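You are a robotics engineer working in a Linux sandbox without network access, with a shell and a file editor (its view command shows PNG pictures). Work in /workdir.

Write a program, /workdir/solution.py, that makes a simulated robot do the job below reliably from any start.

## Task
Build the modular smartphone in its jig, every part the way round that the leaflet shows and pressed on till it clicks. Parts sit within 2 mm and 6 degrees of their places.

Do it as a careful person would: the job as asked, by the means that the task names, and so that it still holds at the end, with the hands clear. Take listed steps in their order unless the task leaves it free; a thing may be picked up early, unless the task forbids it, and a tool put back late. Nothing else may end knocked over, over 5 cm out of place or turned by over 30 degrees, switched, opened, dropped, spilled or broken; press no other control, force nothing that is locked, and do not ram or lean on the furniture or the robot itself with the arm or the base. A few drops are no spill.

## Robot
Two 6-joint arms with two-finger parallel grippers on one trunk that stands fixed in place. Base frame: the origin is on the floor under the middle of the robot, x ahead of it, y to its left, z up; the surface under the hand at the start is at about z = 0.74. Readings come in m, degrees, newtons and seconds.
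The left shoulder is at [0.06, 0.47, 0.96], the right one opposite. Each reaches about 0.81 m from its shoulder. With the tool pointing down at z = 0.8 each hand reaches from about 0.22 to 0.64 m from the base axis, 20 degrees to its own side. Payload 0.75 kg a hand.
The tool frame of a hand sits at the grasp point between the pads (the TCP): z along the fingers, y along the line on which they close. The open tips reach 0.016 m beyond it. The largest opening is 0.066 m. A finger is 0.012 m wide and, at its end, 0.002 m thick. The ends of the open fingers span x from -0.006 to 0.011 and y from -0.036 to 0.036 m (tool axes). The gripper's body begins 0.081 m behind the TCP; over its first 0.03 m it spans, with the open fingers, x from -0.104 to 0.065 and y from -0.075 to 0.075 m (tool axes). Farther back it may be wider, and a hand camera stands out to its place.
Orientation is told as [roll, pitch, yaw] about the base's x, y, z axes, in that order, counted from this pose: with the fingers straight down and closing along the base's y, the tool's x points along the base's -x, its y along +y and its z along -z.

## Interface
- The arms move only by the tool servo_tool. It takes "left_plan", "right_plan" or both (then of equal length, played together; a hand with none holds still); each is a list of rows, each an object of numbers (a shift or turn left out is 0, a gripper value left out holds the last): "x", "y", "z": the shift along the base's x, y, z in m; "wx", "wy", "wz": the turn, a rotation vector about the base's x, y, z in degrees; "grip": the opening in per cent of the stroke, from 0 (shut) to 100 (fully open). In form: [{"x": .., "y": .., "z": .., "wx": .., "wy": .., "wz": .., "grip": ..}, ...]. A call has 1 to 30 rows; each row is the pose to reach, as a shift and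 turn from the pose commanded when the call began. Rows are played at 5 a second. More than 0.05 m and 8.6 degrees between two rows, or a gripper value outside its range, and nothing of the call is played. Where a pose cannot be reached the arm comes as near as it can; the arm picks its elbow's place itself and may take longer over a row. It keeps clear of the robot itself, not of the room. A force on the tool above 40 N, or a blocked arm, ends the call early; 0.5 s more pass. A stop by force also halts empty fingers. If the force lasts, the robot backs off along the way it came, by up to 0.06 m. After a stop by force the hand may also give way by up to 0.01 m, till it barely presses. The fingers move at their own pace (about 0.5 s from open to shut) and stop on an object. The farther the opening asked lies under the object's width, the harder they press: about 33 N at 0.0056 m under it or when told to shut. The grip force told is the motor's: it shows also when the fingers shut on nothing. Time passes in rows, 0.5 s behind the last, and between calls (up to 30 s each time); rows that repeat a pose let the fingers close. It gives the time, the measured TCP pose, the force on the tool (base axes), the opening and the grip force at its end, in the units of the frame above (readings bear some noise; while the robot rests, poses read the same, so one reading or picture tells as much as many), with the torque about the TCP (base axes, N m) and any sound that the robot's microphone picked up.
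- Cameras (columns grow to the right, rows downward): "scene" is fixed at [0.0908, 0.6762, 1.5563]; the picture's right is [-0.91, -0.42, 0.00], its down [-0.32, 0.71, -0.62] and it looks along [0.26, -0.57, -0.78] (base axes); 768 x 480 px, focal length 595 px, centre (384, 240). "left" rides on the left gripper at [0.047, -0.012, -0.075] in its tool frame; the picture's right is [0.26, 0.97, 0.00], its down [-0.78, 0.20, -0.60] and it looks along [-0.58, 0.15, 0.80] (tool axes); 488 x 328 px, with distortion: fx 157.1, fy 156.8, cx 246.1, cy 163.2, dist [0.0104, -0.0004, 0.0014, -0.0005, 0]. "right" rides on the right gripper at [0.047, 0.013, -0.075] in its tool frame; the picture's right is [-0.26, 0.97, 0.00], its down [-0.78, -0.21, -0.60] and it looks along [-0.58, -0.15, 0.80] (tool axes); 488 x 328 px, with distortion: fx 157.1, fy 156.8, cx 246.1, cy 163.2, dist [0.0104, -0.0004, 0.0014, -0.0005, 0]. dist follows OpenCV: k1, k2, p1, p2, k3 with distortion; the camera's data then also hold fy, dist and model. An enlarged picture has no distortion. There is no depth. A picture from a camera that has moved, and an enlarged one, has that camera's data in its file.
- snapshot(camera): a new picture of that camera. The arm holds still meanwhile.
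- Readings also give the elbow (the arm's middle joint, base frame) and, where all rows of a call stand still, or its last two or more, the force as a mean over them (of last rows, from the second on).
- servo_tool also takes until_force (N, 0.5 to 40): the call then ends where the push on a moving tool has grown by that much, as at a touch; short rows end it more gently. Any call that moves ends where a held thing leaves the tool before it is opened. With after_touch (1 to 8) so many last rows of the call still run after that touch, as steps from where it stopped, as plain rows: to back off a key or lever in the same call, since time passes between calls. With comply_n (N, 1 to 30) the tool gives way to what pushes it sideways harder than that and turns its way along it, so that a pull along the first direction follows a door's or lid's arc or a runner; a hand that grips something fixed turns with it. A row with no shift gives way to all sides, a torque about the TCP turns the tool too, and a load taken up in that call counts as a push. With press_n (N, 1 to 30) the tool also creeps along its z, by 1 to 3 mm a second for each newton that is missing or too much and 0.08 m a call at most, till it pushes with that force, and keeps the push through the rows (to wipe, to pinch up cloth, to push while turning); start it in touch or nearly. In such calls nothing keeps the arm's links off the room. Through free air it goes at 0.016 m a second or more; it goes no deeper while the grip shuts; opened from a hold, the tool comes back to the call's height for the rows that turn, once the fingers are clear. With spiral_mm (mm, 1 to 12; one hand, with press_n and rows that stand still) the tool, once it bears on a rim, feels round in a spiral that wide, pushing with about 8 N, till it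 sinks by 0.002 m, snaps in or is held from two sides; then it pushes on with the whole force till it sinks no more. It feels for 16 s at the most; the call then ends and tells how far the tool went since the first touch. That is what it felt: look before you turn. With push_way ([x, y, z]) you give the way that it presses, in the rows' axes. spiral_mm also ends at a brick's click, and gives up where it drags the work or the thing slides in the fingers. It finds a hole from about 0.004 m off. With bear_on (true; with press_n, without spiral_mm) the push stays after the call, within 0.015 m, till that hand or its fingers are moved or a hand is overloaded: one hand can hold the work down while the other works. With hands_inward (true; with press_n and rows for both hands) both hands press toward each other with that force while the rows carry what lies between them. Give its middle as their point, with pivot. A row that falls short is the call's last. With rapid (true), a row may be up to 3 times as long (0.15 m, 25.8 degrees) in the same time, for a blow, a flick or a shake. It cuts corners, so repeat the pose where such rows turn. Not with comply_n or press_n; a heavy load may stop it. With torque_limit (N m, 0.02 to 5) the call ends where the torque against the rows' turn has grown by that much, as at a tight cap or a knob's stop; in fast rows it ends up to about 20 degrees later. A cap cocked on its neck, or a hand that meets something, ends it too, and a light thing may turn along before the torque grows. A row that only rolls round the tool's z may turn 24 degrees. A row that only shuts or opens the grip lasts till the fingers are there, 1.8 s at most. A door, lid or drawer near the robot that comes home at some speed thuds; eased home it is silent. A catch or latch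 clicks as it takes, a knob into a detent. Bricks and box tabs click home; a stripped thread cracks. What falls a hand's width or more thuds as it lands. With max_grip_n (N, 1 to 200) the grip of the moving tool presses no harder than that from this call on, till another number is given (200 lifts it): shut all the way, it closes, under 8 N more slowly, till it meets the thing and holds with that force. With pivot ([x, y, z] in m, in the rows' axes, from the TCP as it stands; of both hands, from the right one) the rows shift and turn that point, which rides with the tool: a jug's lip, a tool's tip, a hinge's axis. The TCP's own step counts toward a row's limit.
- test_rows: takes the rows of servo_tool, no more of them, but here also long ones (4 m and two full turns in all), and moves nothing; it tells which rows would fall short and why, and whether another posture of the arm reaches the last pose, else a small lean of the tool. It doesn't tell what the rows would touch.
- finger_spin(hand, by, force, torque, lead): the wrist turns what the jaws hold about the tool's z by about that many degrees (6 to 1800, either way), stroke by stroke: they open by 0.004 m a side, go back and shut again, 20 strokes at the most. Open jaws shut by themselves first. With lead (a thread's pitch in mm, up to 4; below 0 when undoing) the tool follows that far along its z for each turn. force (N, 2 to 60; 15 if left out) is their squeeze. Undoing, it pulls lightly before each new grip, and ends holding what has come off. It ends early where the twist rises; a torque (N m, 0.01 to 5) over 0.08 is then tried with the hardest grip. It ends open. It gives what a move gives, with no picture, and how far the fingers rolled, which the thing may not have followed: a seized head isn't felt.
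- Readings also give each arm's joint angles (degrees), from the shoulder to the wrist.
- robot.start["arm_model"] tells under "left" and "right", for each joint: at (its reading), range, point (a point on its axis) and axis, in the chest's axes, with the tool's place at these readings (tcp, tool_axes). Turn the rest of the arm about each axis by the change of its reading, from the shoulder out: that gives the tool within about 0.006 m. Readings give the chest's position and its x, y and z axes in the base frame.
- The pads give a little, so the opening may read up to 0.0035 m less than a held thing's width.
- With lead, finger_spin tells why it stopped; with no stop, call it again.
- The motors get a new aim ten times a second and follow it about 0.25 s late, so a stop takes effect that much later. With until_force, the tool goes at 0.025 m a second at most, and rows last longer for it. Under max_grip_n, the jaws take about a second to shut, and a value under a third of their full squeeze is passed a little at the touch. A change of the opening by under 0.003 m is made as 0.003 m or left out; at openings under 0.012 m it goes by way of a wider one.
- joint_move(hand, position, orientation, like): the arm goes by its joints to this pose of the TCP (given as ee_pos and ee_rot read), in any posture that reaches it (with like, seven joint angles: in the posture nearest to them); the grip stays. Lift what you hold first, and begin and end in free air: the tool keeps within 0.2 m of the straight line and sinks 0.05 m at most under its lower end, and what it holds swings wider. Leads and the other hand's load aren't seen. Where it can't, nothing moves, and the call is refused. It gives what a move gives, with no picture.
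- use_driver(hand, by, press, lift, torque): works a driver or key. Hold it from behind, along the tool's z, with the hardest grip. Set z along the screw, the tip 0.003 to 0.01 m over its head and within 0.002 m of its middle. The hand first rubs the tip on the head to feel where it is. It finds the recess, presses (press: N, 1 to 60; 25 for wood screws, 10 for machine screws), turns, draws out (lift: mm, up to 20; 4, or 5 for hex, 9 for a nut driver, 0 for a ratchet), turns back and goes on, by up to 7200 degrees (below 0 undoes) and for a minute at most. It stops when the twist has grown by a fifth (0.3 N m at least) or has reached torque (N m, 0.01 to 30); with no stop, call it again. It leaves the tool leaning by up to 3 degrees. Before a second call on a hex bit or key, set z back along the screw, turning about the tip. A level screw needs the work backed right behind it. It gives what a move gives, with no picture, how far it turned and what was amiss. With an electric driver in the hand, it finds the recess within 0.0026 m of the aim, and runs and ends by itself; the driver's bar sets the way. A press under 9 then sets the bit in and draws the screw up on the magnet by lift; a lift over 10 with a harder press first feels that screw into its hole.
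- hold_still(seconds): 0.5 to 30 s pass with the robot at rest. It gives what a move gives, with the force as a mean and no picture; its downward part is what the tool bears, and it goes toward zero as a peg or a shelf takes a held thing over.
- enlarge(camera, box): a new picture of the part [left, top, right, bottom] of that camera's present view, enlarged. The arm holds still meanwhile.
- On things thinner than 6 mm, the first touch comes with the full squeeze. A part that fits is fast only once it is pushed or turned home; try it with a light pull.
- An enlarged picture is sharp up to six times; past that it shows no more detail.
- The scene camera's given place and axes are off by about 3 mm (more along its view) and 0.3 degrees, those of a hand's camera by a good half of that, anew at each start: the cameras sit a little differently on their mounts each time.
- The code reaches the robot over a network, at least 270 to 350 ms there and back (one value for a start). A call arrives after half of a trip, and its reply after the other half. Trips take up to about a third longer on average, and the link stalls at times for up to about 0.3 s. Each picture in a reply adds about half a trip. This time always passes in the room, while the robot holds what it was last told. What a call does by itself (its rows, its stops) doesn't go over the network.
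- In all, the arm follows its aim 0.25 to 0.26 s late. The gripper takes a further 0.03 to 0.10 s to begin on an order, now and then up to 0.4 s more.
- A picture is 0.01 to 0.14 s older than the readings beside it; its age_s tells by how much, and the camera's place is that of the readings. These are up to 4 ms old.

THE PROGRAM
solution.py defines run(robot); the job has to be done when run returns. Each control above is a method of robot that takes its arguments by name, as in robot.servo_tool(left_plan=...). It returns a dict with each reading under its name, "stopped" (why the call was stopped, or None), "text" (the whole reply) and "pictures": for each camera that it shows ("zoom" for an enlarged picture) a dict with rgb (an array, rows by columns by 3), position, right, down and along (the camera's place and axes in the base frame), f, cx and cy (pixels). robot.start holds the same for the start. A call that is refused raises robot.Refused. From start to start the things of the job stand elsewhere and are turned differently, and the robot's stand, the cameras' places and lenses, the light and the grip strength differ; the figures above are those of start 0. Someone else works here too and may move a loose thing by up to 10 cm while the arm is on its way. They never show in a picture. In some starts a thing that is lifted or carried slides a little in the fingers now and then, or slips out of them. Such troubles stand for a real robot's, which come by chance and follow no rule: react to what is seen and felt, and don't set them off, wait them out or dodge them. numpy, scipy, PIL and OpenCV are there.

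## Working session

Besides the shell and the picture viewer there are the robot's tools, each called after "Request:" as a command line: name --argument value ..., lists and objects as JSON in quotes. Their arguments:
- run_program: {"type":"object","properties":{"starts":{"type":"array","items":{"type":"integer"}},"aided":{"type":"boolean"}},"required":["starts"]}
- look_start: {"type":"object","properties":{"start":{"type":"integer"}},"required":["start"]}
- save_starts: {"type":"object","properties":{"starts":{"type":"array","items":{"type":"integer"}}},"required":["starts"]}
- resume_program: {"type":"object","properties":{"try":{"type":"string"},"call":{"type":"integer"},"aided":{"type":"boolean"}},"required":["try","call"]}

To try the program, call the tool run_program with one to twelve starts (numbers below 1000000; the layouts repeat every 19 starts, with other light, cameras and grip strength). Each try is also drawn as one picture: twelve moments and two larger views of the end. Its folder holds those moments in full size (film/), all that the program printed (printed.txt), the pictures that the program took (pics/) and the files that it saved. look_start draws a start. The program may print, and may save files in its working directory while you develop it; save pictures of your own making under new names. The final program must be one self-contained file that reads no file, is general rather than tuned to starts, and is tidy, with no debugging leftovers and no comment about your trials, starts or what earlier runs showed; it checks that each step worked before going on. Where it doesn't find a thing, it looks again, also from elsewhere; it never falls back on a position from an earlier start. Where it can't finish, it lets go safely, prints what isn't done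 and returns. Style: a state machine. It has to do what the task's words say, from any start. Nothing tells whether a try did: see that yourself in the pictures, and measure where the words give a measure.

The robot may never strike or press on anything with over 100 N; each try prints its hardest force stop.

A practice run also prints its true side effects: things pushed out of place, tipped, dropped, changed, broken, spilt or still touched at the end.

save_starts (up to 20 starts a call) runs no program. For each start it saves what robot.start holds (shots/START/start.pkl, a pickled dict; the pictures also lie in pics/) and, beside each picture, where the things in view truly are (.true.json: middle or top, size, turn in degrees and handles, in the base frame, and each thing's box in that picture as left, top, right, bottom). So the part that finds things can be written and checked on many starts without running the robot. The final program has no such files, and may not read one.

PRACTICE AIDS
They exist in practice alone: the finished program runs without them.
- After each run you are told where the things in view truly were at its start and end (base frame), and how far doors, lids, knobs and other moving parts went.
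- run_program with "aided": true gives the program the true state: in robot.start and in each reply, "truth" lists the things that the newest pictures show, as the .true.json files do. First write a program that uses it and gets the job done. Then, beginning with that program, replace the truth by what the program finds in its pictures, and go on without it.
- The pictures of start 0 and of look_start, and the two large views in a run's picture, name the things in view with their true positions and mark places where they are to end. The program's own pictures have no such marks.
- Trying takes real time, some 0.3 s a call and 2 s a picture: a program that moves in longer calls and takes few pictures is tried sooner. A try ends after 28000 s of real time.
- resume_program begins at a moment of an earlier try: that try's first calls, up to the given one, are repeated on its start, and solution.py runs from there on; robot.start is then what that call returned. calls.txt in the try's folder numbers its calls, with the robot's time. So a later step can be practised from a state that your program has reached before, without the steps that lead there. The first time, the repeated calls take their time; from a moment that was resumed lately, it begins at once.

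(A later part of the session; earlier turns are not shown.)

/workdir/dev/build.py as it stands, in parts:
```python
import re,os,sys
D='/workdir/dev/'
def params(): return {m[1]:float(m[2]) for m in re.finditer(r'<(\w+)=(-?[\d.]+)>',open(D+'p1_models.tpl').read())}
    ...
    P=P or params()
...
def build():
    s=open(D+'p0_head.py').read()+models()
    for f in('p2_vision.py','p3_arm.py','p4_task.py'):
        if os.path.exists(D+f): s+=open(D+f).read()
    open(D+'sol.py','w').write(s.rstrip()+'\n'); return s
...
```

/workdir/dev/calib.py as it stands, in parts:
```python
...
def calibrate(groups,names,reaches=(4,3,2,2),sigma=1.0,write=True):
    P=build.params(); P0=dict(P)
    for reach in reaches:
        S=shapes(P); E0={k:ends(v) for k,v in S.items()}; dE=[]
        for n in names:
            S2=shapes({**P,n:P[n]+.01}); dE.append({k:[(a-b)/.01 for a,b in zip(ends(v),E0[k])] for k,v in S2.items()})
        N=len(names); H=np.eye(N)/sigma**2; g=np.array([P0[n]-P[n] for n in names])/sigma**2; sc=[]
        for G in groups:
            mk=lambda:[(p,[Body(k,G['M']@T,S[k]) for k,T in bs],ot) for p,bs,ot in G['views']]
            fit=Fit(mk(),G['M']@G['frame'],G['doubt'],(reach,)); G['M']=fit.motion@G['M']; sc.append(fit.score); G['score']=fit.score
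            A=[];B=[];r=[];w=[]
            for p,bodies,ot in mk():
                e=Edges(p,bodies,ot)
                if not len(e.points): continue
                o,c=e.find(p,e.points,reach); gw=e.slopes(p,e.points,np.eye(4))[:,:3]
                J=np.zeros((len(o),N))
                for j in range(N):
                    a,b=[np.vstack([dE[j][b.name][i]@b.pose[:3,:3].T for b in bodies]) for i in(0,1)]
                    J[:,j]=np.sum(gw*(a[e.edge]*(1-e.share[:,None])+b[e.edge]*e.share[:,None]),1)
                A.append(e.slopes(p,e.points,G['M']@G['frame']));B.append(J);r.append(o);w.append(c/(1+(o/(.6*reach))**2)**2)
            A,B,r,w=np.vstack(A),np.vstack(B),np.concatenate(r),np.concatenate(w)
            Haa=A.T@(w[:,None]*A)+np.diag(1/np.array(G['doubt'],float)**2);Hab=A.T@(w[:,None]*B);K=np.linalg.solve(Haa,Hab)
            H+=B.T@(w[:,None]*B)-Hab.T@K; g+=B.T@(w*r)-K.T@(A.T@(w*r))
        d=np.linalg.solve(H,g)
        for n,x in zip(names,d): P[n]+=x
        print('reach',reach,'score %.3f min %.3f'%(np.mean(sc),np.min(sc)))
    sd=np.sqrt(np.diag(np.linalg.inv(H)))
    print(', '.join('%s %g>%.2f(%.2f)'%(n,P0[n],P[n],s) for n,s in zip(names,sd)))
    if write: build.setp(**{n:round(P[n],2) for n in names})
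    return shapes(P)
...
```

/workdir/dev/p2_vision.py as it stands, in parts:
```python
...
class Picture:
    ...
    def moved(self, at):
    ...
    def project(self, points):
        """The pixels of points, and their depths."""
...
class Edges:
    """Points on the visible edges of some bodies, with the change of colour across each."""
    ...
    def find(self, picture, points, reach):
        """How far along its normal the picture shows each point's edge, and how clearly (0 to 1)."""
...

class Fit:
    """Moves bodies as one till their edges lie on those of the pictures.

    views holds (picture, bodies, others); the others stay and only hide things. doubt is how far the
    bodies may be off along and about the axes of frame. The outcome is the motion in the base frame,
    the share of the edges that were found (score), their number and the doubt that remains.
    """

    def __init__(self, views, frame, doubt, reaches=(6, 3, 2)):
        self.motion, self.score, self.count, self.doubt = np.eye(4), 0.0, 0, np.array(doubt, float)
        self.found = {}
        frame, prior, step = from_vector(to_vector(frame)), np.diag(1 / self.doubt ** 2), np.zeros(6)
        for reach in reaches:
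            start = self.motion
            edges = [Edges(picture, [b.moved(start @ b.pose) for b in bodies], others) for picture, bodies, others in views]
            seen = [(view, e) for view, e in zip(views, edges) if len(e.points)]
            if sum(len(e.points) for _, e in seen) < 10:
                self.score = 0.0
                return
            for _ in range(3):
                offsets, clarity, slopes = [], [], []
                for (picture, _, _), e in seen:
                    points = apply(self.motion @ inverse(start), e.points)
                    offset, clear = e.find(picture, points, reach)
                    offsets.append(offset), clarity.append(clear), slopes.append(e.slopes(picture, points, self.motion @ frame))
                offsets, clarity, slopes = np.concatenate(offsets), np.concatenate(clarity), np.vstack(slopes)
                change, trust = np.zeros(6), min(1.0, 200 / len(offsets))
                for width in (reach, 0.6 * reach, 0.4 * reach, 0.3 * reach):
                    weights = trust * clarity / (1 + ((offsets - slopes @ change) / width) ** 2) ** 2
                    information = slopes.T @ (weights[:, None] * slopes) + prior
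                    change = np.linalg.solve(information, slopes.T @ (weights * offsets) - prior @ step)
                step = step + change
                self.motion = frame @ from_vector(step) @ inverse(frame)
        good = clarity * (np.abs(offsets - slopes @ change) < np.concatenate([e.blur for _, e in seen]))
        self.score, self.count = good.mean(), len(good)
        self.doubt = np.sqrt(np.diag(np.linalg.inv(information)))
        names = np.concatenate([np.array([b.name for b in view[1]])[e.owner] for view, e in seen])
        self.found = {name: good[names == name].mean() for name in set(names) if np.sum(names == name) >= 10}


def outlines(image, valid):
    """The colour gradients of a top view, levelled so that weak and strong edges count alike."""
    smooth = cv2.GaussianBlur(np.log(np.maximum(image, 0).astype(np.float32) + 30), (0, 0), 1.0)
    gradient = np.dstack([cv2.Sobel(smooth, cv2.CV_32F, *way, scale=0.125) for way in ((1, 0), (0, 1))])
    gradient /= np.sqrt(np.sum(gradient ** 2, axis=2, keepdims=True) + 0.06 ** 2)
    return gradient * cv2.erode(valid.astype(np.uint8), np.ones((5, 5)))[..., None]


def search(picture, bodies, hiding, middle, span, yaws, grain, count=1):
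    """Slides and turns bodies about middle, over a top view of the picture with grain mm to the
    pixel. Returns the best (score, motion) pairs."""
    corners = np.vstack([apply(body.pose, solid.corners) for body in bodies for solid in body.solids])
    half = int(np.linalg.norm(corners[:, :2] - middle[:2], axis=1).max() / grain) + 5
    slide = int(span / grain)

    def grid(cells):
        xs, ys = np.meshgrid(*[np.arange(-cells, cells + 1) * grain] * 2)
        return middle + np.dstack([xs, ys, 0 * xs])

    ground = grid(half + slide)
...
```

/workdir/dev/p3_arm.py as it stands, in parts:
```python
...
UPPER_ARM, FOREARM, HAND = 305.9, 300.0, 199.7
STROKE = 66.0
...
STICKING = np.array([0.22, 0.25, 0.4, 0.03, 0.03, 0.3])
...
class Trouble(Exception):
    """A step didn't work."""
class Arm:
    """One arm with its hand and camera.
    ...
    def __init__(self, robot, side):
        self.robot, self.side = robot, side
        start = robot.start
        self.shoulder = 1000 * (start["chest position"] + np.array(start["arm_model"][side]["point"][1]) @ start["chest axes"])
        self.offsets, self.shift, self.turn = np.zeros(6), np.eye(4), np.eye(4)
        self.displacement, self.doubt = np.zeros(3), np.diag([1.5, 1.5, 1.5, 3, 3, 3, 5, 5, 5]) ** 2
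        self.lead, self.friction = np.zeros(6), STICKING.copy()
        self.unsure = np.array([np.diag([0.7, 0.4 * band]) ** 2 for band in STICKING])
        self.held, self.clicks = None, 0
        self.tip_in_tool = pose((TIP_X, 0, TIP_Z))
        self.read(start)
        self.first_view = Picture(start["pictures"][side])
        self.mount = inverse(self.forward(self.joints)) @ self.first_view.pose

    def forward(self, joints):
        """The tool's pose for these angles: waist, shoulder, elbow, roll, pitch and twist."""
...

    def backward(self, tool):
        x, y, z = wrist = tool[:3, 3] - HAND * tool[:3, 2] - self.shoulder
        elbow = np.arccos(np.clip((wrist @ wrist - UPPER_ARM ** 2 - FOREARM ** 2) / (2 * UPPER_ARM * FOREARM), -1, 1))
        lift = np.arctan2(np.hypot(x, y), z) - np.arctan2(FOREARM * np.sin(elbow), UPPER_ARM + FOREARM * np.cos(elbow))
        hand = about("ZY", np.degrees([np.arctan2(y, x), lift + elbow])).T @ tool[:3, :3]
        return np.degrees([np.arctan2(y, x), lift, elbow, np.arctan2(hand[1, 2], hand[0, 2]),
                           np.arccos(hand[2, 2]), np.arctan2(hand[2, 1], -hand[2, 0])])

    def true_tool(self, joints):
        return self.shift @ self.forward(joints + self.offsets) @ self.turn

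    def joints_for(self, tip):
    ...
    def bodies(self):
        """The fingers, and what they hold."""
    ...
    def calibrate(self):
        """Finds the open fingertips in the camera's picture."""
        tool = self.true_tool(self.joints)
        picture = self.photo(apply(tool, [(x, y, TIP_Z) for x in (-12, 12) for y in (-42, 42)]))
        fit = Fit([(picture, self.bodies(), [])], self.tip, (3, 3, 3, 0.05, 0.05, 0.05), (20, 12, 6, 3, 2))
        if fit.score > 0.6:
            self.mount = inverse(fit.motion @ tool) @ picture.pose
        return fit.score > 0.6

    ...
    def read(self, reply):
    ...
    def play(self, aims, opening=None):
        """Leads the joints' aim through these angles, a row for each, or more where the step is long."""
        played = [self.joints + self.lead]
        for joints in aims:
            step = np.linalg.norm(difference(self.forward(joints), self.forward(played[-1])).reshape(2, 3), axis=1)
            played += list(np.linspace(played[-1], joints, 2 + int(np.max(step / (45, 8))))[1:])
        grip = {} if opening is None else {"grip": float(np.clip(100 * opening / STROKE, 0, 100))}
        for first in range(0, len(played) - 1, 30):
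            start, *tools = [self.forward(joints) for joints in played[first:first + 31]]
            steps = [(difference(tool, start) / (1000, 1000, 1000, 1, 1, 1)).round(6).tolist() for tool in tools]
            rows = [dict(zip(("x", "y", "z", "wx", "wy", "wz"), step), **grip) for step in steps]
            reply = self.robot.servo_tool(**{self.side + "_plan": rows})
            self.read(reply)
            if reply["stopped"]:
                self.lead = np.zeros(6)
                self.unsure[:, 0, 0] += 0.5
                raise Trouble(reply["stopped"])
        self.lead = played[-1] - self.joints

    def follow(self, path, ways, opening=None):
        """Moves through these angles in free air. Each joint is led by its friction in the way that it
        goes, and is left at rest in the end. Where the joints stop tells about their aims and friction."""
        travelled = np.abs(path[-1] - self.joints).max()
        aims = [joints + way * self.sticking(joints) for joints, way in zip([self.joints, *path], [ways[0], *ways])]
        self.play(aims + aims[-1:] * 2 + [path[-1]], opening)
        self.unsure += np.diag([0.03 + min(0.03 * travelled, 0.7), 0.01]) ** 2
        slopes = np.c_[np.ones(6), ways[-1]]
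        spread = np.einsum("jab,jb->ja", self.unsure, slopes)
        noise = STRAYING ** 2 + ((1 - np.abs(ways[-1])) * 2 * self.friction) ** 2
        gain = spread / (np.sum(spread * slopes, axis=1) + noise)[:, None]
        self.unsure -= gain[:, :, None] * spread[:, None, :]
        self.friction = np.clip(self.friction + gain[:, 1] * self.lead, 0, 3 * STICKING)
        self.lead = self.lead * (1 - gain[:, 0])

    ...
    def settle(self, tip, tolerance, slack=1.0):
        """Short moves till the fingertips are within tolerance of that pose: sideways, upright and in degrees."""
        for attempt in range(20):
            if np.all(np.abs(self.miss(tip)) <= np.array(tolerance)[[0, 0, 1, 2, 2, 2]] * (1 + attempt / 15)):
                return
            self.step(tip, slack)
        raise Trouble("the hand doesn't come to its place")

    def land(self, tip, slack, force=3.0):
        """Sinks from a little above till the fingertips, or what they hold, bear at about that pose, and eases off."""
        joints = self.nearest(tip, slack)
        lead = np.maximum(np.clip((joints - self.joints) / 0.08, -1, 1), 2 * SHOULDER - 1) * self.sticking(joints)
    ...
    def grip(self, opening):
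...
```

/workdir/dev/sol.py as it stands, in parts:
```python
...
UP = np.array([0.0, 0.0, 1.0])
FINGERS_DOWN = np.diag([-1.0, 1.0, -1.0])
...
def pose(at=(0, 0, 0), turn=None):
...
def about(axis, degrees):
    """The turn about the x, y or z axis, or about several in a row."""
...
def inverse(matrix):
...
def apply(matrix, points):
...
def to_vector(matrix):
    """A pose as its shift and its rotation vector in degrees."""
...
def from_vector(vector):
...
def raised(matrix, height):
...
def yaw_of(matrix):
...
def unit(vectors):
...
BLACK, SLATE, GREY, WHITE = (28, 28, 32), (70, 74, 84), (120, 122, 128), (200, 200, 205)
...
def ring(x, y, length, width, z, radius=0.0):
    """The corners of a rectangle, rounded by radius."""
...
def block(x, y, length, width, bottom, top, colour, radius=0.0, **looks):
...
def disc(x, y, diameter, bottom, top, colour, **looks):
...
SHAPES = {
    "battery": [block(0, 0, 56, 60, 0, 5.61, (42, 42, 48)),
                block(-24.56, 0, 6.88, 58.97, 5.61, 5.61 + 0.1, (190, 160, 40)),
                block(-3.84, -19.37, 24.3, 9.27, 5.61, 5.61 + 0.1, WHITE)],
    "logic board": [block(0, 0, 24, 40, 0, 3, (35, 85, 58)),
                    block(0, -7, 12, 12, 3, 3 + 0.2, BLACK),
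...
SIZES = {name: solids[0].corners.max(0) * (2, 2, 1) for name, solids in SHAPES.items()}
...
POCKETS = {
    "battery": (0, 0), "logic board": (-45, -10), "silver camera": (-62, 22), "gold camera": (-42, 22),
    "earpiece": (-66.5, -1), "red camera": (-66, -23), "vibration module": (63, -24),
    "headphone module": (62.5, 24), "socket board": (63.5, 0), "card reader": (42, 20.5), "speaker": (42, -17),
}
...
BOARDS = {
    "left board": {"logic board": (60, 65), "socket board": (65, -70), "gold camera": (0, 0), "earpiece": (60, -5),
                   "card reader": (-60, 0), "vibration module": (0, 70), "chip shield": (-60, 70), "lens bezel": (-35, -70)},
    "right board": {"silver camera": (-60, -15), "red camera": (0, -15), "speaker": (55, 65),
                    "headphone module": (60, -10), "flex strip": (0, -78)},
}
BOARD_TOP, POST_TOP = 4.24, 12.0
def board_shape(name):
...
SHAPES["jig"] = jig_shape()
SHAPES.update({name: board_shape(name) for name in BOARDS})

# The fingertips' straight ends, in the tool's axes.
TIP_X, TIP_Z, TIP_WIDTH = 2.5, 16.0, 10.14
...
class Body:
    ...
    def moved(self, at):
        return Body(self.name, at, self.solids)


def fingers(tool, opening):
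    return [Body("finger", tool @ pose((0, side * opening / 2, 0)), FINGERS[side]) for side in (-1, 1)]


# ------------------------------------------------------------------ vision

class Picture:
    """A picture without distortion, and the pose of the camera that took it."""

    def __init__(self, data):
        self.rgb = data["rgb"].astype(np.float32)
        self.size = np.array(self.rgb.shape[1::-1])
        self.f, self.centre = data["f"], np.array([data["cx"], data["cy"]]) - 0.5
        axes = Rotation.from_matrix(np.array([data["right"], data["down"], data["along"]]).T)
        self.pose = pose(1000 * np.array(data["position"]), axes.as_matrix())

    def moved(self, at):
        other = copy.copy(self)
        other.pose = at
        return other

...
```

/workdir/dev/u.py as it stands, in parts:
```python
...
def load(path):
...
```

View /workdir/tmp/a.png

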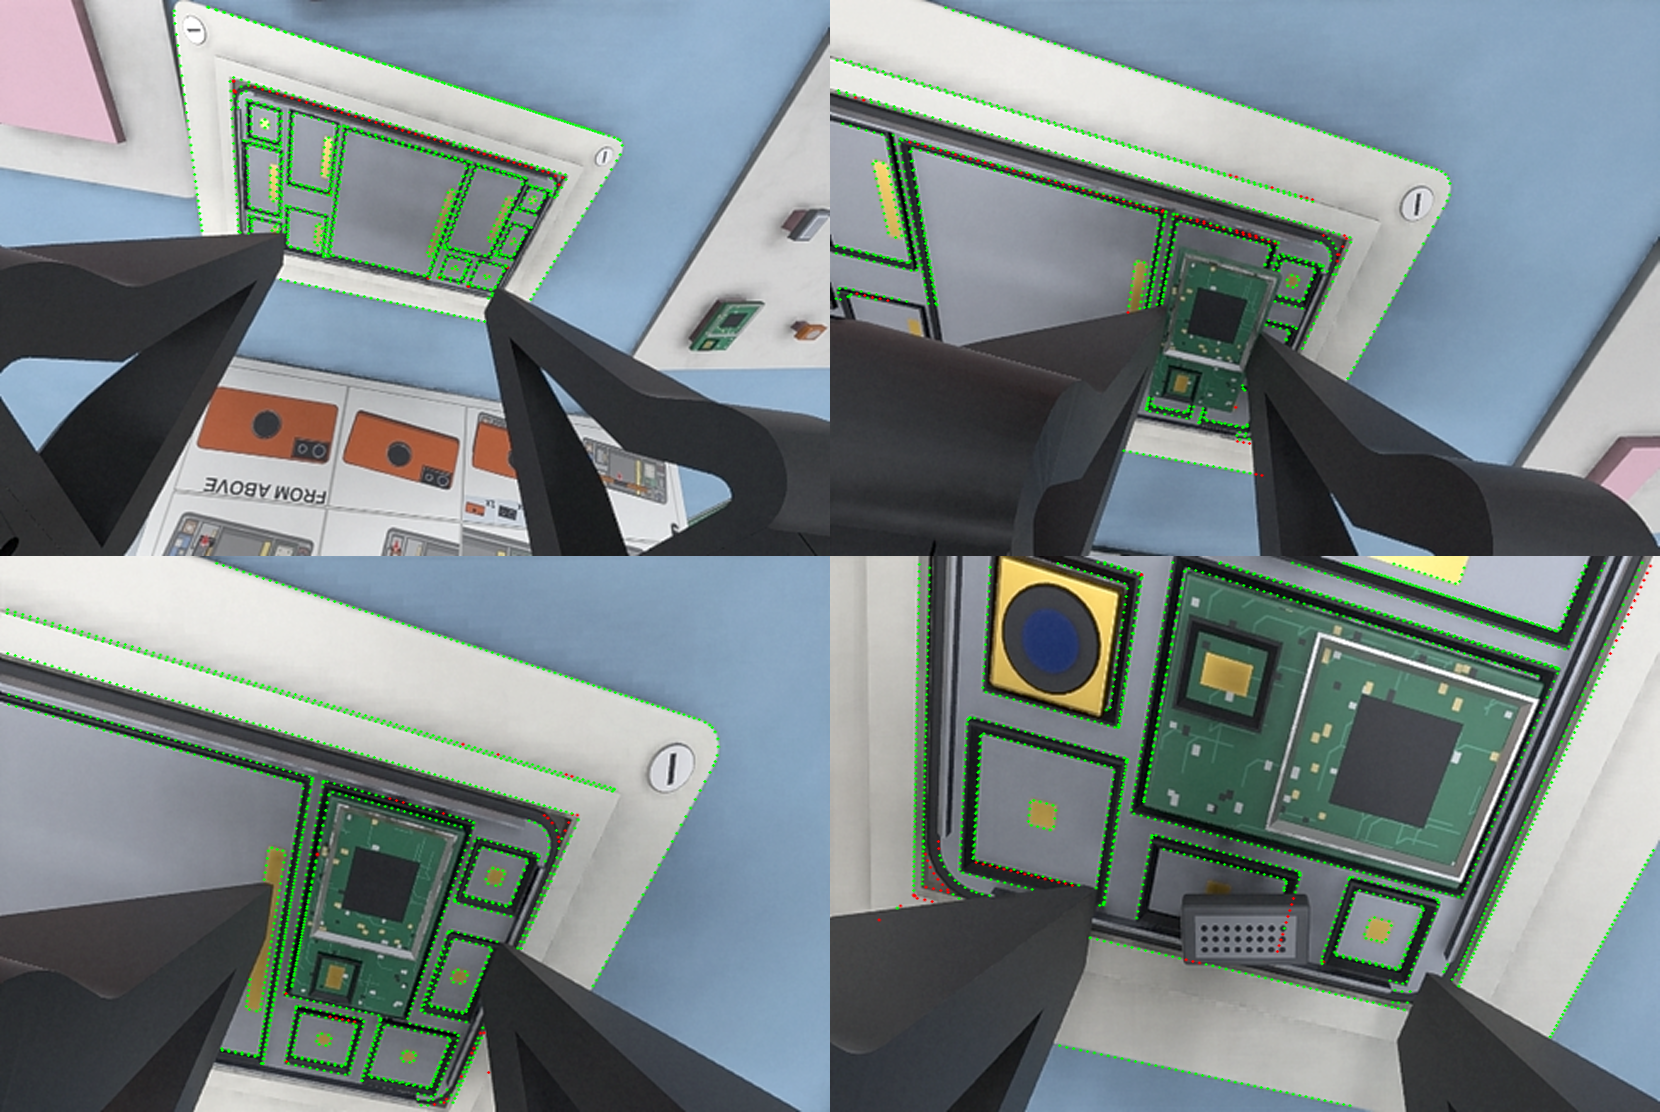

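```bash
cd /workdir; python - <<'E'
s=open('dev/p3_arm.py').read()
a=s.index("    def backward("); b=s.index("    def true_tool(")
s=s[:a]+'''    def backward(self, tool):
        """The angles for a pose of the tool, or for each of a list of poses."""
        x, y, z = (tool[..., :3, 3] - HAND * tool[..., :3, 2] - self.shoulder).T
        elbow = np.arccos(np.clip((x * x + y * y + z * z - UPPER_ARM ** 2 - FOREARM ** 2) / (2 * UPPER_ARM * FOREARM), -1, 1))
        lift = np.arctan2(np.hypot(x, y), z) - np.arctan2(FOREARM * np.sin(elbow), UPPER_ARM + FOREARM * np.cos(elbow))
        waist = np.arctan2(y, x)
        xs, ys, zs = (about("yz", -np.degrees([lift + elbow, waist]).T[..., ::-1][..., ::-1]) @ tool[..., :3, :3]).T
        return np.degrees([waist, lift, elbow, np.arctan2(zs[1], zs[0]), np.arccos(zs[2]), np.arctan2(ys[2], -xs[2])]).T

'''.replace('about("yz", -np.degrees([lift + elbow, waist]).T[..., ::-1][..., ::-1])','about("zy", -np.degrees([waist, lift + elbow]).T)')+s[b:]
s=s.replace('''                return
            self.step(tip, slack)
        raise Trouble("the hand doesn't come to its place")''','''                return
            self.step(tip, slack)
            if self.force[2] > 8:
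                break
        self.relax()
        raise Trouble("the hand doesn't come to its place")''')
s=s.replace('''                self.lead = np.zeros(6)
                self.unsure[:, 0, 0] += 0.5
                raise''','''                self.relax()
                raise''')
s=s.replace('''    def follow(self''','''    def relax(self):
        """Forgets what was learnt about the joints' aims and friction."""
        self.lead, self.friction = np.zeros(6), STICKING.copy()
        self.unsure = np.array([np.diag([1.0, 0.4 * band]) ** 2 for band in STICKING])

    def follow(self''')
s=s.replace('''        self.lead, self.friction = np.zeros(6), STICKING.copy()
        self.unsure = np.array([np.diag([0.7, 0.4 * band]) ** 2 for band in STICKING])
        self.held, self.clicks = None, 0
''','''        self.held, self.clicks = None, 0
        self.relax()
''')
s=s.replace("fit = Fit([(picture, self.bodies(), [])], self.tip,","fit = Fit(picture, self.bodies(), [], self.tip,")
open('dev/p3_arm.py','w').write(s)

s=open('dev/p2_vision.py').read()
a=s.index("class Fit:"); b=s.index("def outlines(")
s=s[:a]+'''class Fit:
    """Moves bodies as one till their edges lie on those of a picture.

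    The others stay and only hide things. doubt is how far the bodies may be off along and about the
    axes of frame, after the motion start. The outcome is the motion in the base frame, and the share
    of the edges that were found, in all (score) and for each body (found).
    """

    def __init__(self, picture, bodies, others, frame, doubt, reaches, start=np.eye(4)):
        self.motion, self.score, self.found = start, 0.0, {}
        frame, prior, step = from_vector(to_vector(start @ frame)), np.diag(1 / np.square(doubt)), np.zeros(6)
        for reach in reaches:
            drawn = self.motion
            edges = Edges(picture, [body.moved(drawn @ body.pose) for body in bodies], others)
            if len(edges.points) < 15:
                return
            for _ in range(3):
                points = apply(self.motion @ inverse(drawn), edges.points)
                offsets, clarity = edges.find(picture, points, reach)
                slopes = edges.slopes(picture, points, frame @ from_vector(step))
                change, trust = np.zeros(6), min(1.0, 200 / len(offsets))
                for width in (reach, 0.6 * reach, 0.4 * reach, 0.3 * reach):
                    weights = trust * clarity / (1 + ((offsets - slopes @ change) / width) ** 2) ** 2
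                    information = slopes.T @ (weights[:, None] * slopes) + prior
                    change = np.linalg.solve(information, slopes.T @ (weights * offsets) - prior @ step)
                step = step + change
                self.motion = frame @ from_vector(step) @ inverse(frame) @ start
        good = clarity * (np.abs(offsets - slopes @ change) < edges.blur)
        self.score = good.mean()
        self.found = {body.name: good[edges.owner == k].mean() for k, body in enumerate(bodies) if np.sum(edges.owner == k) >= 15}


'''+s[b:]
s+='''

def match(picture, bodies, others, frame, doubt, span, turn):
    """Fits bodies from where they are thought to be or, if that fits badly, from where a search
    within span mm and turn degrees finds them."""
    middle = bodies[0].pose[:3, 3]
    pixel = picture.project(middle)[1] / picture.f
    reaches = (16, 8, 4, 2) if pixel < 0.25 else (8, 4, 2)
    best = Fit(picture, bodies, others, frame, doubt, reaches)
    if best.score < 0.7:
        grain = max(np.hypot(*SIZES[bodies[0].name][:2]) / 120, pixel, 0.3)
        for _, start in search(picture, bodies, [], middle, span, np.arange(-turn, turn + 1, 4), grain, 2):
            best = max(best, Fit(picture, bodies, others, frame, doubt, reaches, start), key=lambda fit: fit.score)
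    return best
'''
open('dev/p2_vision.py','w').write(s)

s=open('dev/p1_models.tpl').read()
s=s.replace("SHAPES.update({name: board_shape(name) for name in BOARDS})\n","SHAPES.update({name: board_shape(name) for name in BOARDS})\nSIZES.update({name: SHAPES[name][0].corners.max(0) * (2, 2, 1) for name in (\"jig\", *BOARDS)})\n")
s=s.replace('''        return Body(self.name, at, self.solids)
''','''        return Body(self.name, at, self.solids)

    def corners(self):
        return apply(self.pose, np.vstack([solid.corners for solid in self.solids]))

    def around(self, margin):
        """The corners of a box that leaves margin mm around the body."""
        return box(self.corners(), margin)


def box(points, margin):
    return np.array(list(itertools.product(*zip(np.min(points, 0) - (margin, margin, 0), np.max(points, 0) + (margin, margin, 0)))))


def distance(points, bodies):
    """About how far each point is from the nearest of these bodies; below zero inside one."""
    nearest = np.full(points.shape[:-1], 99.0)
    for body in bodies:
        local = apply(inverse(body.pose), points)
        for solid in body.solids:
            nearest = np.minimum(nearest, (local @ solid.planes[:, :3].T + solid.planes[:, 3]).max(-1))
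    return nearest
''')
s=s.replace('''    def around(self, margin):
        """The corners of a box that leaves margin mm around the body."""
        return box(self.corners(), margin)


def box(points, margin):
    return np.array(list(itertools.product(*zip(np.min(points, 0) - (margin, margin, 0), np.max(points, 0) + (margin, margin, 0)))))
''','''    def around(self, margin):
        """The corners of a box that leaves margin mm around the body."""
        length, width, height = SIZES[self.name]
        return apply(self.pose, np.vstack([ring(0, 0, length + 2 * margin, width + 2 * margin, z) for z in (0, height)]))
''')
open('dev/p1_models.tpl','w').write(s)
s=open('dev/p2_vision.py').read()
s=s.replace("corners = np.vstack([apply(body.pose, solid.corners) for body in bodies for solid in body.solids])","corners = np.vstack([body.corners() for body in bodies])")
open('dev/p2_vision.py','w').write(s)
s=open('dev/build.py').read()
s=s.replace("'p3_arm.py','p4_task.py'","'p3_arm.py','p4_plan.py','p5_task.py'")
open('dev/build.py','w').write(s)
s=open('dev/calib.py').read()
s=s.replace("fit=Fit(mk(),G['M']","fit=Fit(*mk()[0],G['M']")
open('dev/calib.py','w').write(s)
E
cat > dev/p4_plan.py <<'E'


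# ---------------------------------------------------------------- planning

TABLE = 740.0
CARRY = 790.0  # the height at which the fingertips, or what they hold, cross the bench

# The leaflet's order, with each part's seat in the frame.
SEATS = {name: (*POCKETS[name], 0) for name in ("battery", "logic board", "silver camera", "gold camera", "earpiece", "red camera")}
SEATS["chip shield"] = (-45, -17, 3)
SEATS.update({name: (*POCKETS[name], 0) for name in ("vibration module", "headphone module", "socket board", "card reader", "speaker")})
SEATS.update({"flex strip": (9.5, 3.8, 3), "back shell": (0, 0, 0), "lens bezel": (-52, 22, SIZES["back shell"][2])})

# Where the fingertips take hold of a part, and along which directions they may close.
HOLDS = {name: ((0, 0, 1.0 if SIZES[name][2] < 4 else 1.6), (0, 90, 180, 270)) for name in SEATS}
HOLDS.update({"battery": ((0, 0, 2.2), (0, 90, 180, 270)), "socket board": ((0, 0, 1.0), (0, 180)),
              "flex strip": ((0, 0, 2.6), (0, 180)), "back shell": ((6, 0, 16), range(0, 360, 30))})
# Where a part is pressed.
PRESS_POINTS = {name: [(0, 0)] for name in SEATS}
PRESS_POINTS.update({"flex strip": [(-50.5, 0), (50.5, 0)], "back shell": [(6, 0)]})

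TILTS = np.arange(-40, 41, 4)
RELAY_COST = 2.5
HAND_POINTS = np.array([(x, side * y, z) for x, y, z in ((-106, 25, -97), (-37, 75, -97), (33, 75, -97), (63, 35, -85)) for side in (-1, 1)], float)
ROBOT = Body("robot", np.eye(4), [block(0, 0, 360, 1300, 800, 840, BLACK), *[disc(60, y, 160, 840, 1000, BLACK) for y in (-470, 470)]])


def leaning_tip(point, turn, tilt, shift):
    """A pose of the fingertips, tilted about the line on which they close, with their lower corner
    at the height of point, and their middle moved by up to shift so that this corner is near point."""
    slant = np.radians(tilt)
    return pose(point, about("z", turn) @ FINGERS_DOWN) @ pose((np.clip(tilt / 6, -shift, shift), 0, -TIP_WIDTH / 2 * abs(np.sin(slant))), about("y", tilt))


class Grips:
    """The ways to hold a part: the poses of the fingertips in the part's axes, and the widths that they close on."""

    def __init__(self, name):
        point, turns = HOLDS[name]
        ways = list(itertools.product(turns, TILTS))
        self.poses = np.array([leaning_tip(point, turn, tilt, 2.5) for turn, tilt in ways])
        self.widths = np.array([34 if name == "back shell" else SIZES[name][int(turn % 180 == 0)] for turn, _ in ways])

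    def crowding(self, at, spare, obstacles):
        """The cost of each way for how near the fingers come to other things, opened by spare mm."""
        outline = np.array([(x * (5 + 0.25 * up), side * (out + 0.45 * up), -up, 1)
                            for x in (-1, 0, 1) for side in (-1, 1) for out, up in ((0.1, 0), (2, 0), (2, 2), (2, 5), (2, 12))])
        points = outline + (self.widths + spare)[:, None, None] / 2 * np.sign(outline) * (0, 1, 0, 0)
        points = (points @ (at @ self.poses).transpose(0, 2, 1))[..., :3]
        near = [body for body in obstacles if distance(at[:3, 3], [body]) < 70]
        return 0.4 * np.maximum(1 - distance(points, near).min(1), 0) ** 2 + np.maximum(self.widths + 9 - STROKE, 0)


def strain(arm, tips, jig):
    """How awkward each of these poses of the fingertips is for an arm; infinite where it is out of reach.
    The hand keeps away from the robot, and from the leaflet, which leans back beyond the work."""
    _, _, elbow, roll, pitch, twist = arm.joints_for(tips).T
    raised_elbow = arm.joints_for(raised(tips, 40))[:, 2]
    tilt = np.degrees(np.arccos(np.clip(-tips[:, 2, 2], -1, 1)))
    slant = np.degrees(np.arccos(-tips[:, 2, :3] @ unit(arm.tip_in_tool[:3, 3] - arm.mount[:3, 3])))
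    hand = HAND_POINTS @ tips[:, :3, :3].transpose(0, 2, 1) + tips[:, None, :3, 3]
    leaflet = np.maximum(jig[0, 3] + 95, tips[:, :1, 3] + 45) + 0.5 * (hand[..., 2] - TABLE) - hand[..., 0]
    room = np.minimum(distance(hand, [ROBOT]), leaflet).min(1)
    cost = (tilt / 18) ** 2 + (slant / 70) ** 2 + np.maximum(34 - elbow, 0) / 12 + (twist / 400) ** 2 + (np.maximum(15 - room, 0) / 10) ** 2
    return np.where((elbow > 22) & (raised_elbow > 18) & (pitch > 12) & (np.abs(roll) < 100) & (np.abs(twist) < 165), cost, np.inf)


def easiest(arms, tips, jig):
    """The arm and the pose that are least awkward."""
    costs = np.array([strain(arm, tips, jig) for arm in arms])
    if not np.isfinite(costs.min()):
        raise Trouble("out of reach")
    arm, way = np.unravel_index(costs.argmin(), costs.shape)
    return arms[arm], tips[way]


def viewpoints(arms, point, height, turns=(0,)):
    """Poses of the fingertips that point at a place from that far, upright or leaning toward a shoulder."""
    tips = []
    for arm, turn, tilt in itertools.product(arms, turns, range(0, 51, 5)):
        lean = Rotation.from_rotvec(tilt * unit(np.cross(UP, arm.shoulder - point)), degrees=True).as_matrix()
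        tips.append(pose(point, lean @ about("z", turn) @ FINGERS_DOWN) @ pose((0, 0, -height)))
    return np.array(tips)


def resting_places(name, others, arms):
    """Level poses for a part with free room around, on a board or on the table between the other things,
    that are as near to both shoulders as can be."""
    outline = ConvexHull(np.vstack([body.corners() for body in others])[:, :2])
    spots = np.array(list(itertools.product(*[np.arange(low, high, 12) for low, high in zip(outline.min_bound, outline.max_bound)])))
    spots = spots[(spots @ outline.equations[:, :2].T + outline.equations[:, 2]).max(1) < -10]
    spots = spots[np.argsort(np.max([np.linalg.norm(spots - arm.shoulder[:2], axis=1) for arm in arms], axis=0))]
    length, width, _ = SIZES[name]
    outer = np.array([(x * length, y * width, 0) for x in np.linspace(-0.5, 0.5, 7) for y in (-0.5, 0, 0.5)])
    feet = outer * (1.2 if length > 90 else 0.75) - UP
    boards, places = [body for body in others if body.name in BOARDS], []
    for level in (TABLE, TABLE + BOARD_TOP, TABLE + POST_TOP):
        higher = [Body(body.name, body.pose, [solid]) for body in others
                  for solid in (body.solids if body.name in BOARDS else body.solids[:2]) if apply(body.pose, solid.corners)[:, 2].max() > level + 1]
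        for yaw in range(0, 360, 30):
            turn, at = about("z", yaw), np.c_[spots, np.full(len(spots), level)][:, None]
            free = distance(at + outer @ turn.T, higher).min(1) > 18
            free &= (level == TABLE) | (distance(at + feet @ turn.T, boards).max(1) < 0)
            places += [pose(spot, turn) for spot in at[free, 0][:60:4]]
    return places


class Route:
    """How a part gets from where it lies toward its seat: the arm, the grip, and where it is set down.
    If no one grip suits both places, the part is first set down in between and taken anew."""

    def __init__(self, part, seat, others, arms, jig, may_rest):
        grips = Grips(part.name)
        parts = [body for body in others if body.name in SEATS]

        def costs(at):
            return np.array([strain(arm, at @ grips.poses, jig) for arm in arms])

        taking = costs(part.pose) + grips.crowding(part.pose, 8, others)
        seating = costs(seat) + grips.crowding(seat, 4, parts)
        self.goal, total = seat, taking + seating
        self.cost = total.min()
        if may_rest and self.cost > taking.min() + seating.min() + RELAY_COST:
            for place in resting_places(part.name, others, arms):
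                resting = costs(place)
                cost = (taking + resting).min() + (resting + seating).min() + RELAY_COST
                if cost < self.cost:
                    self.goal, self.cost, total = place, cost, taking + resting
        if not np.isfinite(self.cost):
            raise Trouble("out of reach")
        arm, way = np.unravel_index(total.argmin(), total.shape)
        self.arm, self.grip, self.width, self.last = arms[arm], grips.poses[way], grips.widths[way], self.goal is seat
E
cat > tmp/pl.py <<'E'
import sys; sys.path.insert(0,'dev')
from v import *
LL=pickle.load(open('tmp/layouts.pkl','rb'))
class R: start=pickle.load(open('shots/0/start.pkl','rb'))
arms=[Arm(R,'left'),Arm(R,'right')]
a=arms[0]; assert np.allclose(a.backward(a.forward(a.joints)),a.joints) and np.allclose(a.backward(np.array([a.forward(a.joints)]*2))[1],a.joints)
def tilt(T): return np.degrees(np.arccos(-T[2,2]))
print('   '+' '.join(n[:8].ljust(8) for n in SEATS))
for s in map(int,sys.argv[1:]) if sys.argv[1:] else LL:
    W={n:Body(n,p) for n,p in LL[s].items()}; jig=W['jig'].pose; row=[]; t=time.time()
    for n in SEATS:
        seat=jig@pose(SEATS[n]); txt=''
        for k in range(2):
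            try: r=Route(W[n],seat,[b for m,b in W.items() if m!=n],arms,jig,k==0)
            except Trouble: txt+='XX'; break
            txt+='%s%d'%(r.arm.side[0].upper(),tilt(r.grip)+.5)+('x' if abs(r.grip[0,1])>.7 else 'y')
            if k==0: c=r.cost
            W[n].pose=r.goal
            if r.last: break
            txt+='(%d,%d,%d)'%tuple(r.goal[:3,3]-(0,0,740))
        W[n].pose=seat; row.append((txt+('!%d'%c if c>8 else '')).ljust(4))
    print('%2d'%s,' '.join(row),'%.0fs'%(time.time()-t),flush=True)
E
python tmp/pl.py
```

```text
   battery  logic bo silver c gold cam earpiece red came chip shi vibratio headphon socket b card rea speaker  flex str back she lens bez
 0 L12x L0y  L8y  L0x  L0y  R0y(283,9,0)L0y L0x  L0y  R0x(283,9,0)L4x L0y  L0y  R0x(319,21,0)L0y L12y L0x  L0x  19s
 1 XX   L0y  L0x  L0x  L0y  L0y  L0x  L0y  L8y  L0y  L0y  L16y L0y  L0x  L0x  6s
 2 L0x  L0y  L0x  L0x  L0x  L0y  L0y  L0x  L0x  L0y  L0y  L8y  L8y  L0x  L0x  0s
 3 XX   L0y  L0x  L0x  L0y  L8y  L0x  L0x  R0y(300,-43,4)L0x L0y  L0y  R0x(276,16,4)L0y L0y  L0y  L0x  18s
 4 L0x  L0y  L12y L0x  L0y  R0x(314,39,0)L0y L0x  L0x  R0y(314,27,0)L0x L0y  L0y  R4y(314,3,0)L0y L12y L0x  L0x  18s
 5 XX   L0y  L0x  L0x  L0y  L0y  L0y  L0y  L0y  L0y  L0y  L4y  L0y  L0y  L0x  5s
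 6 R16x L0y  R4x(263,-50,0)L4x L0x  L0y  R0y(263,-2,0)L0y L0x  L8y  R4y  L12y L8y  R4y  R12y L0y  L0x  18s
 7 R0x(305,-72,0)L8x L0y  R0y(293,-48,0)L0x L4x  L0y  R0y(293,0,0)L0y L0x  L16y R16y L20y L20y R12y R0y(293,-36,0)L8y L8y  L0x  22s
 8 XX   L8y  R0y(425,-25,0)L12x L12x L4y  R0x(341,-61,0)L8y L4y  L8y(341,-61,0)R16y R28x L8y(425,-13,0)R20y L40y!10 R24y R40y!11 L16y L12x 36s
 9 L16x L0y  L0x  L0x  L0y  L12y L0x  L0y  R0y(323,21,4)L0x L0y  L0y  R0y(323,21,4)L0y L0y  L0x  L0x  12s
10 R12y(401,51,12)L0x L0y  L0x  L0x  L0x  L0y  L0x  L0x  L4y  L0y  L0y  L12y L0y  L0x  L0x  5s
11 R8y(306,76,0)L0x L0y  L4y  L0x  L0y  L20y L0x  L0x  R0x(366,16,4)L0y L0y  L0y  R0y(342,16,4)L0y L12y L0x  L0x  22s
12 XX   L0y  L0x  L0x  L0y  L12y L0y  L0x  R0x(313,-3,4)L0y L0y  L0y  R0x(277,-15,4)L0y L12y L0y  L0x  14s
13 R16x L0y  R0y(324,-27,0)L0x L0x  L0y  R0x(336,32,0)L0y L0y  L8y  R4y  L12y L8y  R4y  R12y L0x  L0x  8s
14 R40y(340,185,0)L0x!24 L0y  R0y(304,-42,0)L0x L0x  L0y  R0x(304,-42,0)L0y L0y  L4y  R0y(304,-42,0)L12y L8y  L8y  R0x(304,-42,0)L0y R0y(304,-42,0)L0y L0x  L0x  30s
15 R32y!12 L0y  L4x  L0x  L0y  L16y L0x  L0x  R16y L0y  L0y  R16y L12y L0y  L0y  5s
16 XX   L0y  L0x  L0x  L0y  L12y L0y  L0y  R0x(344,-27,4)L0y L0y  L0y  R12x(356,56,4)L0y L4y  L0x  L0x  18s
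17 R0x(452,-146,12)R28y!11 L0y  R0y(296,-50,0)L0x L0x  L0y  R0x(344,-26,0)L0y L0y  L0y  R16y L0y  L0y  R12y R0y(344,-2,0)L0y L0x  L0x  26s
18 L40x!10 L0y  L0x  L0x  L0y  L0y  L0x  L0x  L4y  L0y  L0y  L12y L0y  L0y  L0y  5s
```

```bash
cd /workdir; python - <<'E'
s=open('dev/p4_plan.py').read()
a=s.index("def resting_places("); b=s.index("class Route:")
s=s[:a]+'''def resting_places(part, others, arms):
    """Level poses for a part with free room around, on a board, on its pad, or on the table between
    the other things. Those that are nearest to both shoulders are taken, and those nearest to the part."""
    boards = [body for body in others if body.name in BOARDS]
    outline = ConvexHull(np.vstack([body.corners() for body in [part, *others]])[:, :2])
    grid = np.array(list(itertools.product(*map(np.arange, outline.min_bound, outline.max_bound, (10, 10)))))
    grid = grid[(grid @ outline.equations[:, :2].T + outline.equations[:, 2]).max(1) < -10]
    length, width, _ = SIZES[part.name]
    outer = np.array([(x * length, y * width, 0) for x in np.linspace(-0.5, 0.5, 9) for y in (-0.5, 0, 0.5)])
    feet = outer * (1.2 if length > 90 else 0.7) + (3, 0, 0) * np.sign(outer) - UP
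    places = []
    for level in (TABLE, TABLE + BOARD_TOP, TABLE + POST_TOP):
        higher = [Body(body.name, body.pose, [solid]) for body in others for solid in body.solids[:None if body in boards else 2]
                  if apply(body.pose, solid.corners)[:, 2].max() > level + 1]
        spots = np.c_[grid, np.full(len(grid), level)]
        spots = spots[(distance(spots, higher) > min(length, width) / 2 + 11) & ((level == TABLE) | (distance(spots - UP, boards) < 0))]
        orders = [np.argsort(np.max([np.linalg.norm(spots - end, axis=1) for end in ends], axis=0))[:80]
                  for ends in ([arm.shoulder for arm in arms], [part.pose[:3, 3]])]
        for yaw, order in itertools.product(yaw_of(boards[-1].pose) + np.arange(0, 360, 30), orders):
            turn, at = about("z", yaw), spots[order, None]
            free = distance(at + outer @ turn.T, higher).min(1) > 11
            free &= (level == TABLE) | (distance(at + feet @ turn.T, boards).max(1) < 0)
            places += [pose(spot, turn) for spot in at[free, 0][:18:6]]
    return places


'''+s[b:]
s=s.replace("resting_places(part.name, others, arms)","resting_places(part, others, arms)")
open('dev/p4_plan.py','w').write(s)
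E
python tmp/pl.py
```

```text
   battery  logic bo silver c gold cam earpiece red came chip shi vibratio headphon socket b card rea speaker  flex str back she lens bez
 0 L12x L0y  L8y  L0x  L0y  R0y(279,-28,4)L0y L0x  L0y  R0x(279,21,0)L4x L0y  L0y  R0x(299,41,0)L0y L12y L0x  L0x  3s
 1 R0x(326,-131,0)L20x L0y  L0x  L0x  L0y  L0y  L0x  L0y  L8y  L0y  L0y  L16y L0y  L0x  L0x  1s
 2 L0x  L0y  L0x  L0x  L0x  L0y  L0y  L0x  L0x  L0y  L0y  L8y  L8y  L0x  L0x  0s
 3 R0x(396,-21,12)L4x L0y  L0x  L0x  L0y  L8y  L0x  L0x  R0y(276,14,4)L0x L0y  L0y  R0x(336,-35,4)L0y L0y  L0y  L0x  2s
 4 L0x  L0y  L12y L0x  L0y  R0x(366,15,4)L0y L0x  L0x  R0y(366,15,4)L0x L0y  L0y  R4y(326,-34,0)L0y L12y L0x  L0x  3s
 5 R0x(321,-98,0)L12x L0y  L0x  L0x  L0y  L0y  L0y  L0y  L0y  L0y  L0y  L4y  L0y  L0y  L0x  1s
 6 R16x L0y  R0x(265,-44,0)L0x L0x  L0y  R0y(265,-34,0)L0y L0x  L8y  R4y  L12y L8y  R4y  R12y L0y  L0x  2s
 7 R0x(297,-46,0)L4x L0y  R0y(307,-36,0)L0x L4x  L0y  R0y(297,3,0)L0y L0x  L16y R16y L20y L20y R12y R0y(297,-36,0)L8y L8y  L0x  3s
 8 XX   L8y  R0y(337,-67,0)L8x L12x L4y  R0x(337,-57,0)L4y L4y  L4y(337,-57,0)R16y R28x L4y(337,-57,0)R20y L40y!10 R24y R8y(437,2,0)L20y L16y L12x 6s
 9 L16x L0y  L0x  L0x  L0y  L12y L0x  L0y  R0y(289,35,4)L0x L0y  L0y  R0y(309,15,4)L0y L0y  L0x  L0x  2s
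10 R12y(401,50,12)L0x L0y  L0x  L0x  L0x  L0y  L0x  L0x  L4y  L0y  L0y  L12y L0y  L0x  L0x  0s
11 R4y(298,63,0)L0x L0y  L4y  L0x  L0y  L20y L0x  L0x  R0x(378,-5,4)L0y L0y  L0y  R0y(308,44,0)L0y L12y L0x  L0x  3s
12 R24y(419,-27,12)L8x!11 L0y  L0x  L0x  L0y  L12y L0y  L0x  R0x(319,32,0)L0y L0y  L0y  R0x(279,-17,4)L0y L12y L0y  L0x  3s
13 R16x L0y  R0y(336,-31,0)L0x L0x  L0y  R0x(346,8,0)L0y L0y  L8y  R4y  L12y L8y  R4y  R12y L0x  L0x  2s
14 R40x(350,185,0)L0x!18 L0y  R0y(310,-34,0)L0x L0x  L0y  R0x(310,-34,0)L0y L0y  L4y  R0x(310,-34,0)L12y L8y  L8y  R0x(300,-44,0)L0y R0y(310,-34,0)L0y L0x  L0x  5s
15 R8x(417,-51,12)L16x L0y  L4x  L0x  L0y  L16y L0x  L0x  R16y L0y  L0y  R16y L12y L0y  L0y  1s
16 R16x(320,103,0)L0x L0y  L0x  L0x  L0y  L12y L0y  L0y  R0y(340,-5,4)L0x L0y  L0y  R12x(400,4,4)L0y L4y  L0x  L0x  3s
17 R28x(272,179,0)L0x!8 L0y  R0y(342,0,0)L0x L0x  L0y  R0x(342,19,0)L0y L0y  L0y  R16y L0y  L0y  R12y R0y(342,0,0)L0y L0x  L0x  3s
18 R16y(392,50,12)L0x!8 L0y  L0x  L0x  L0y  L0y  L0x  L0x  L4y  L0y  L0y  L12y L0y  L0y  L0y  1s
```

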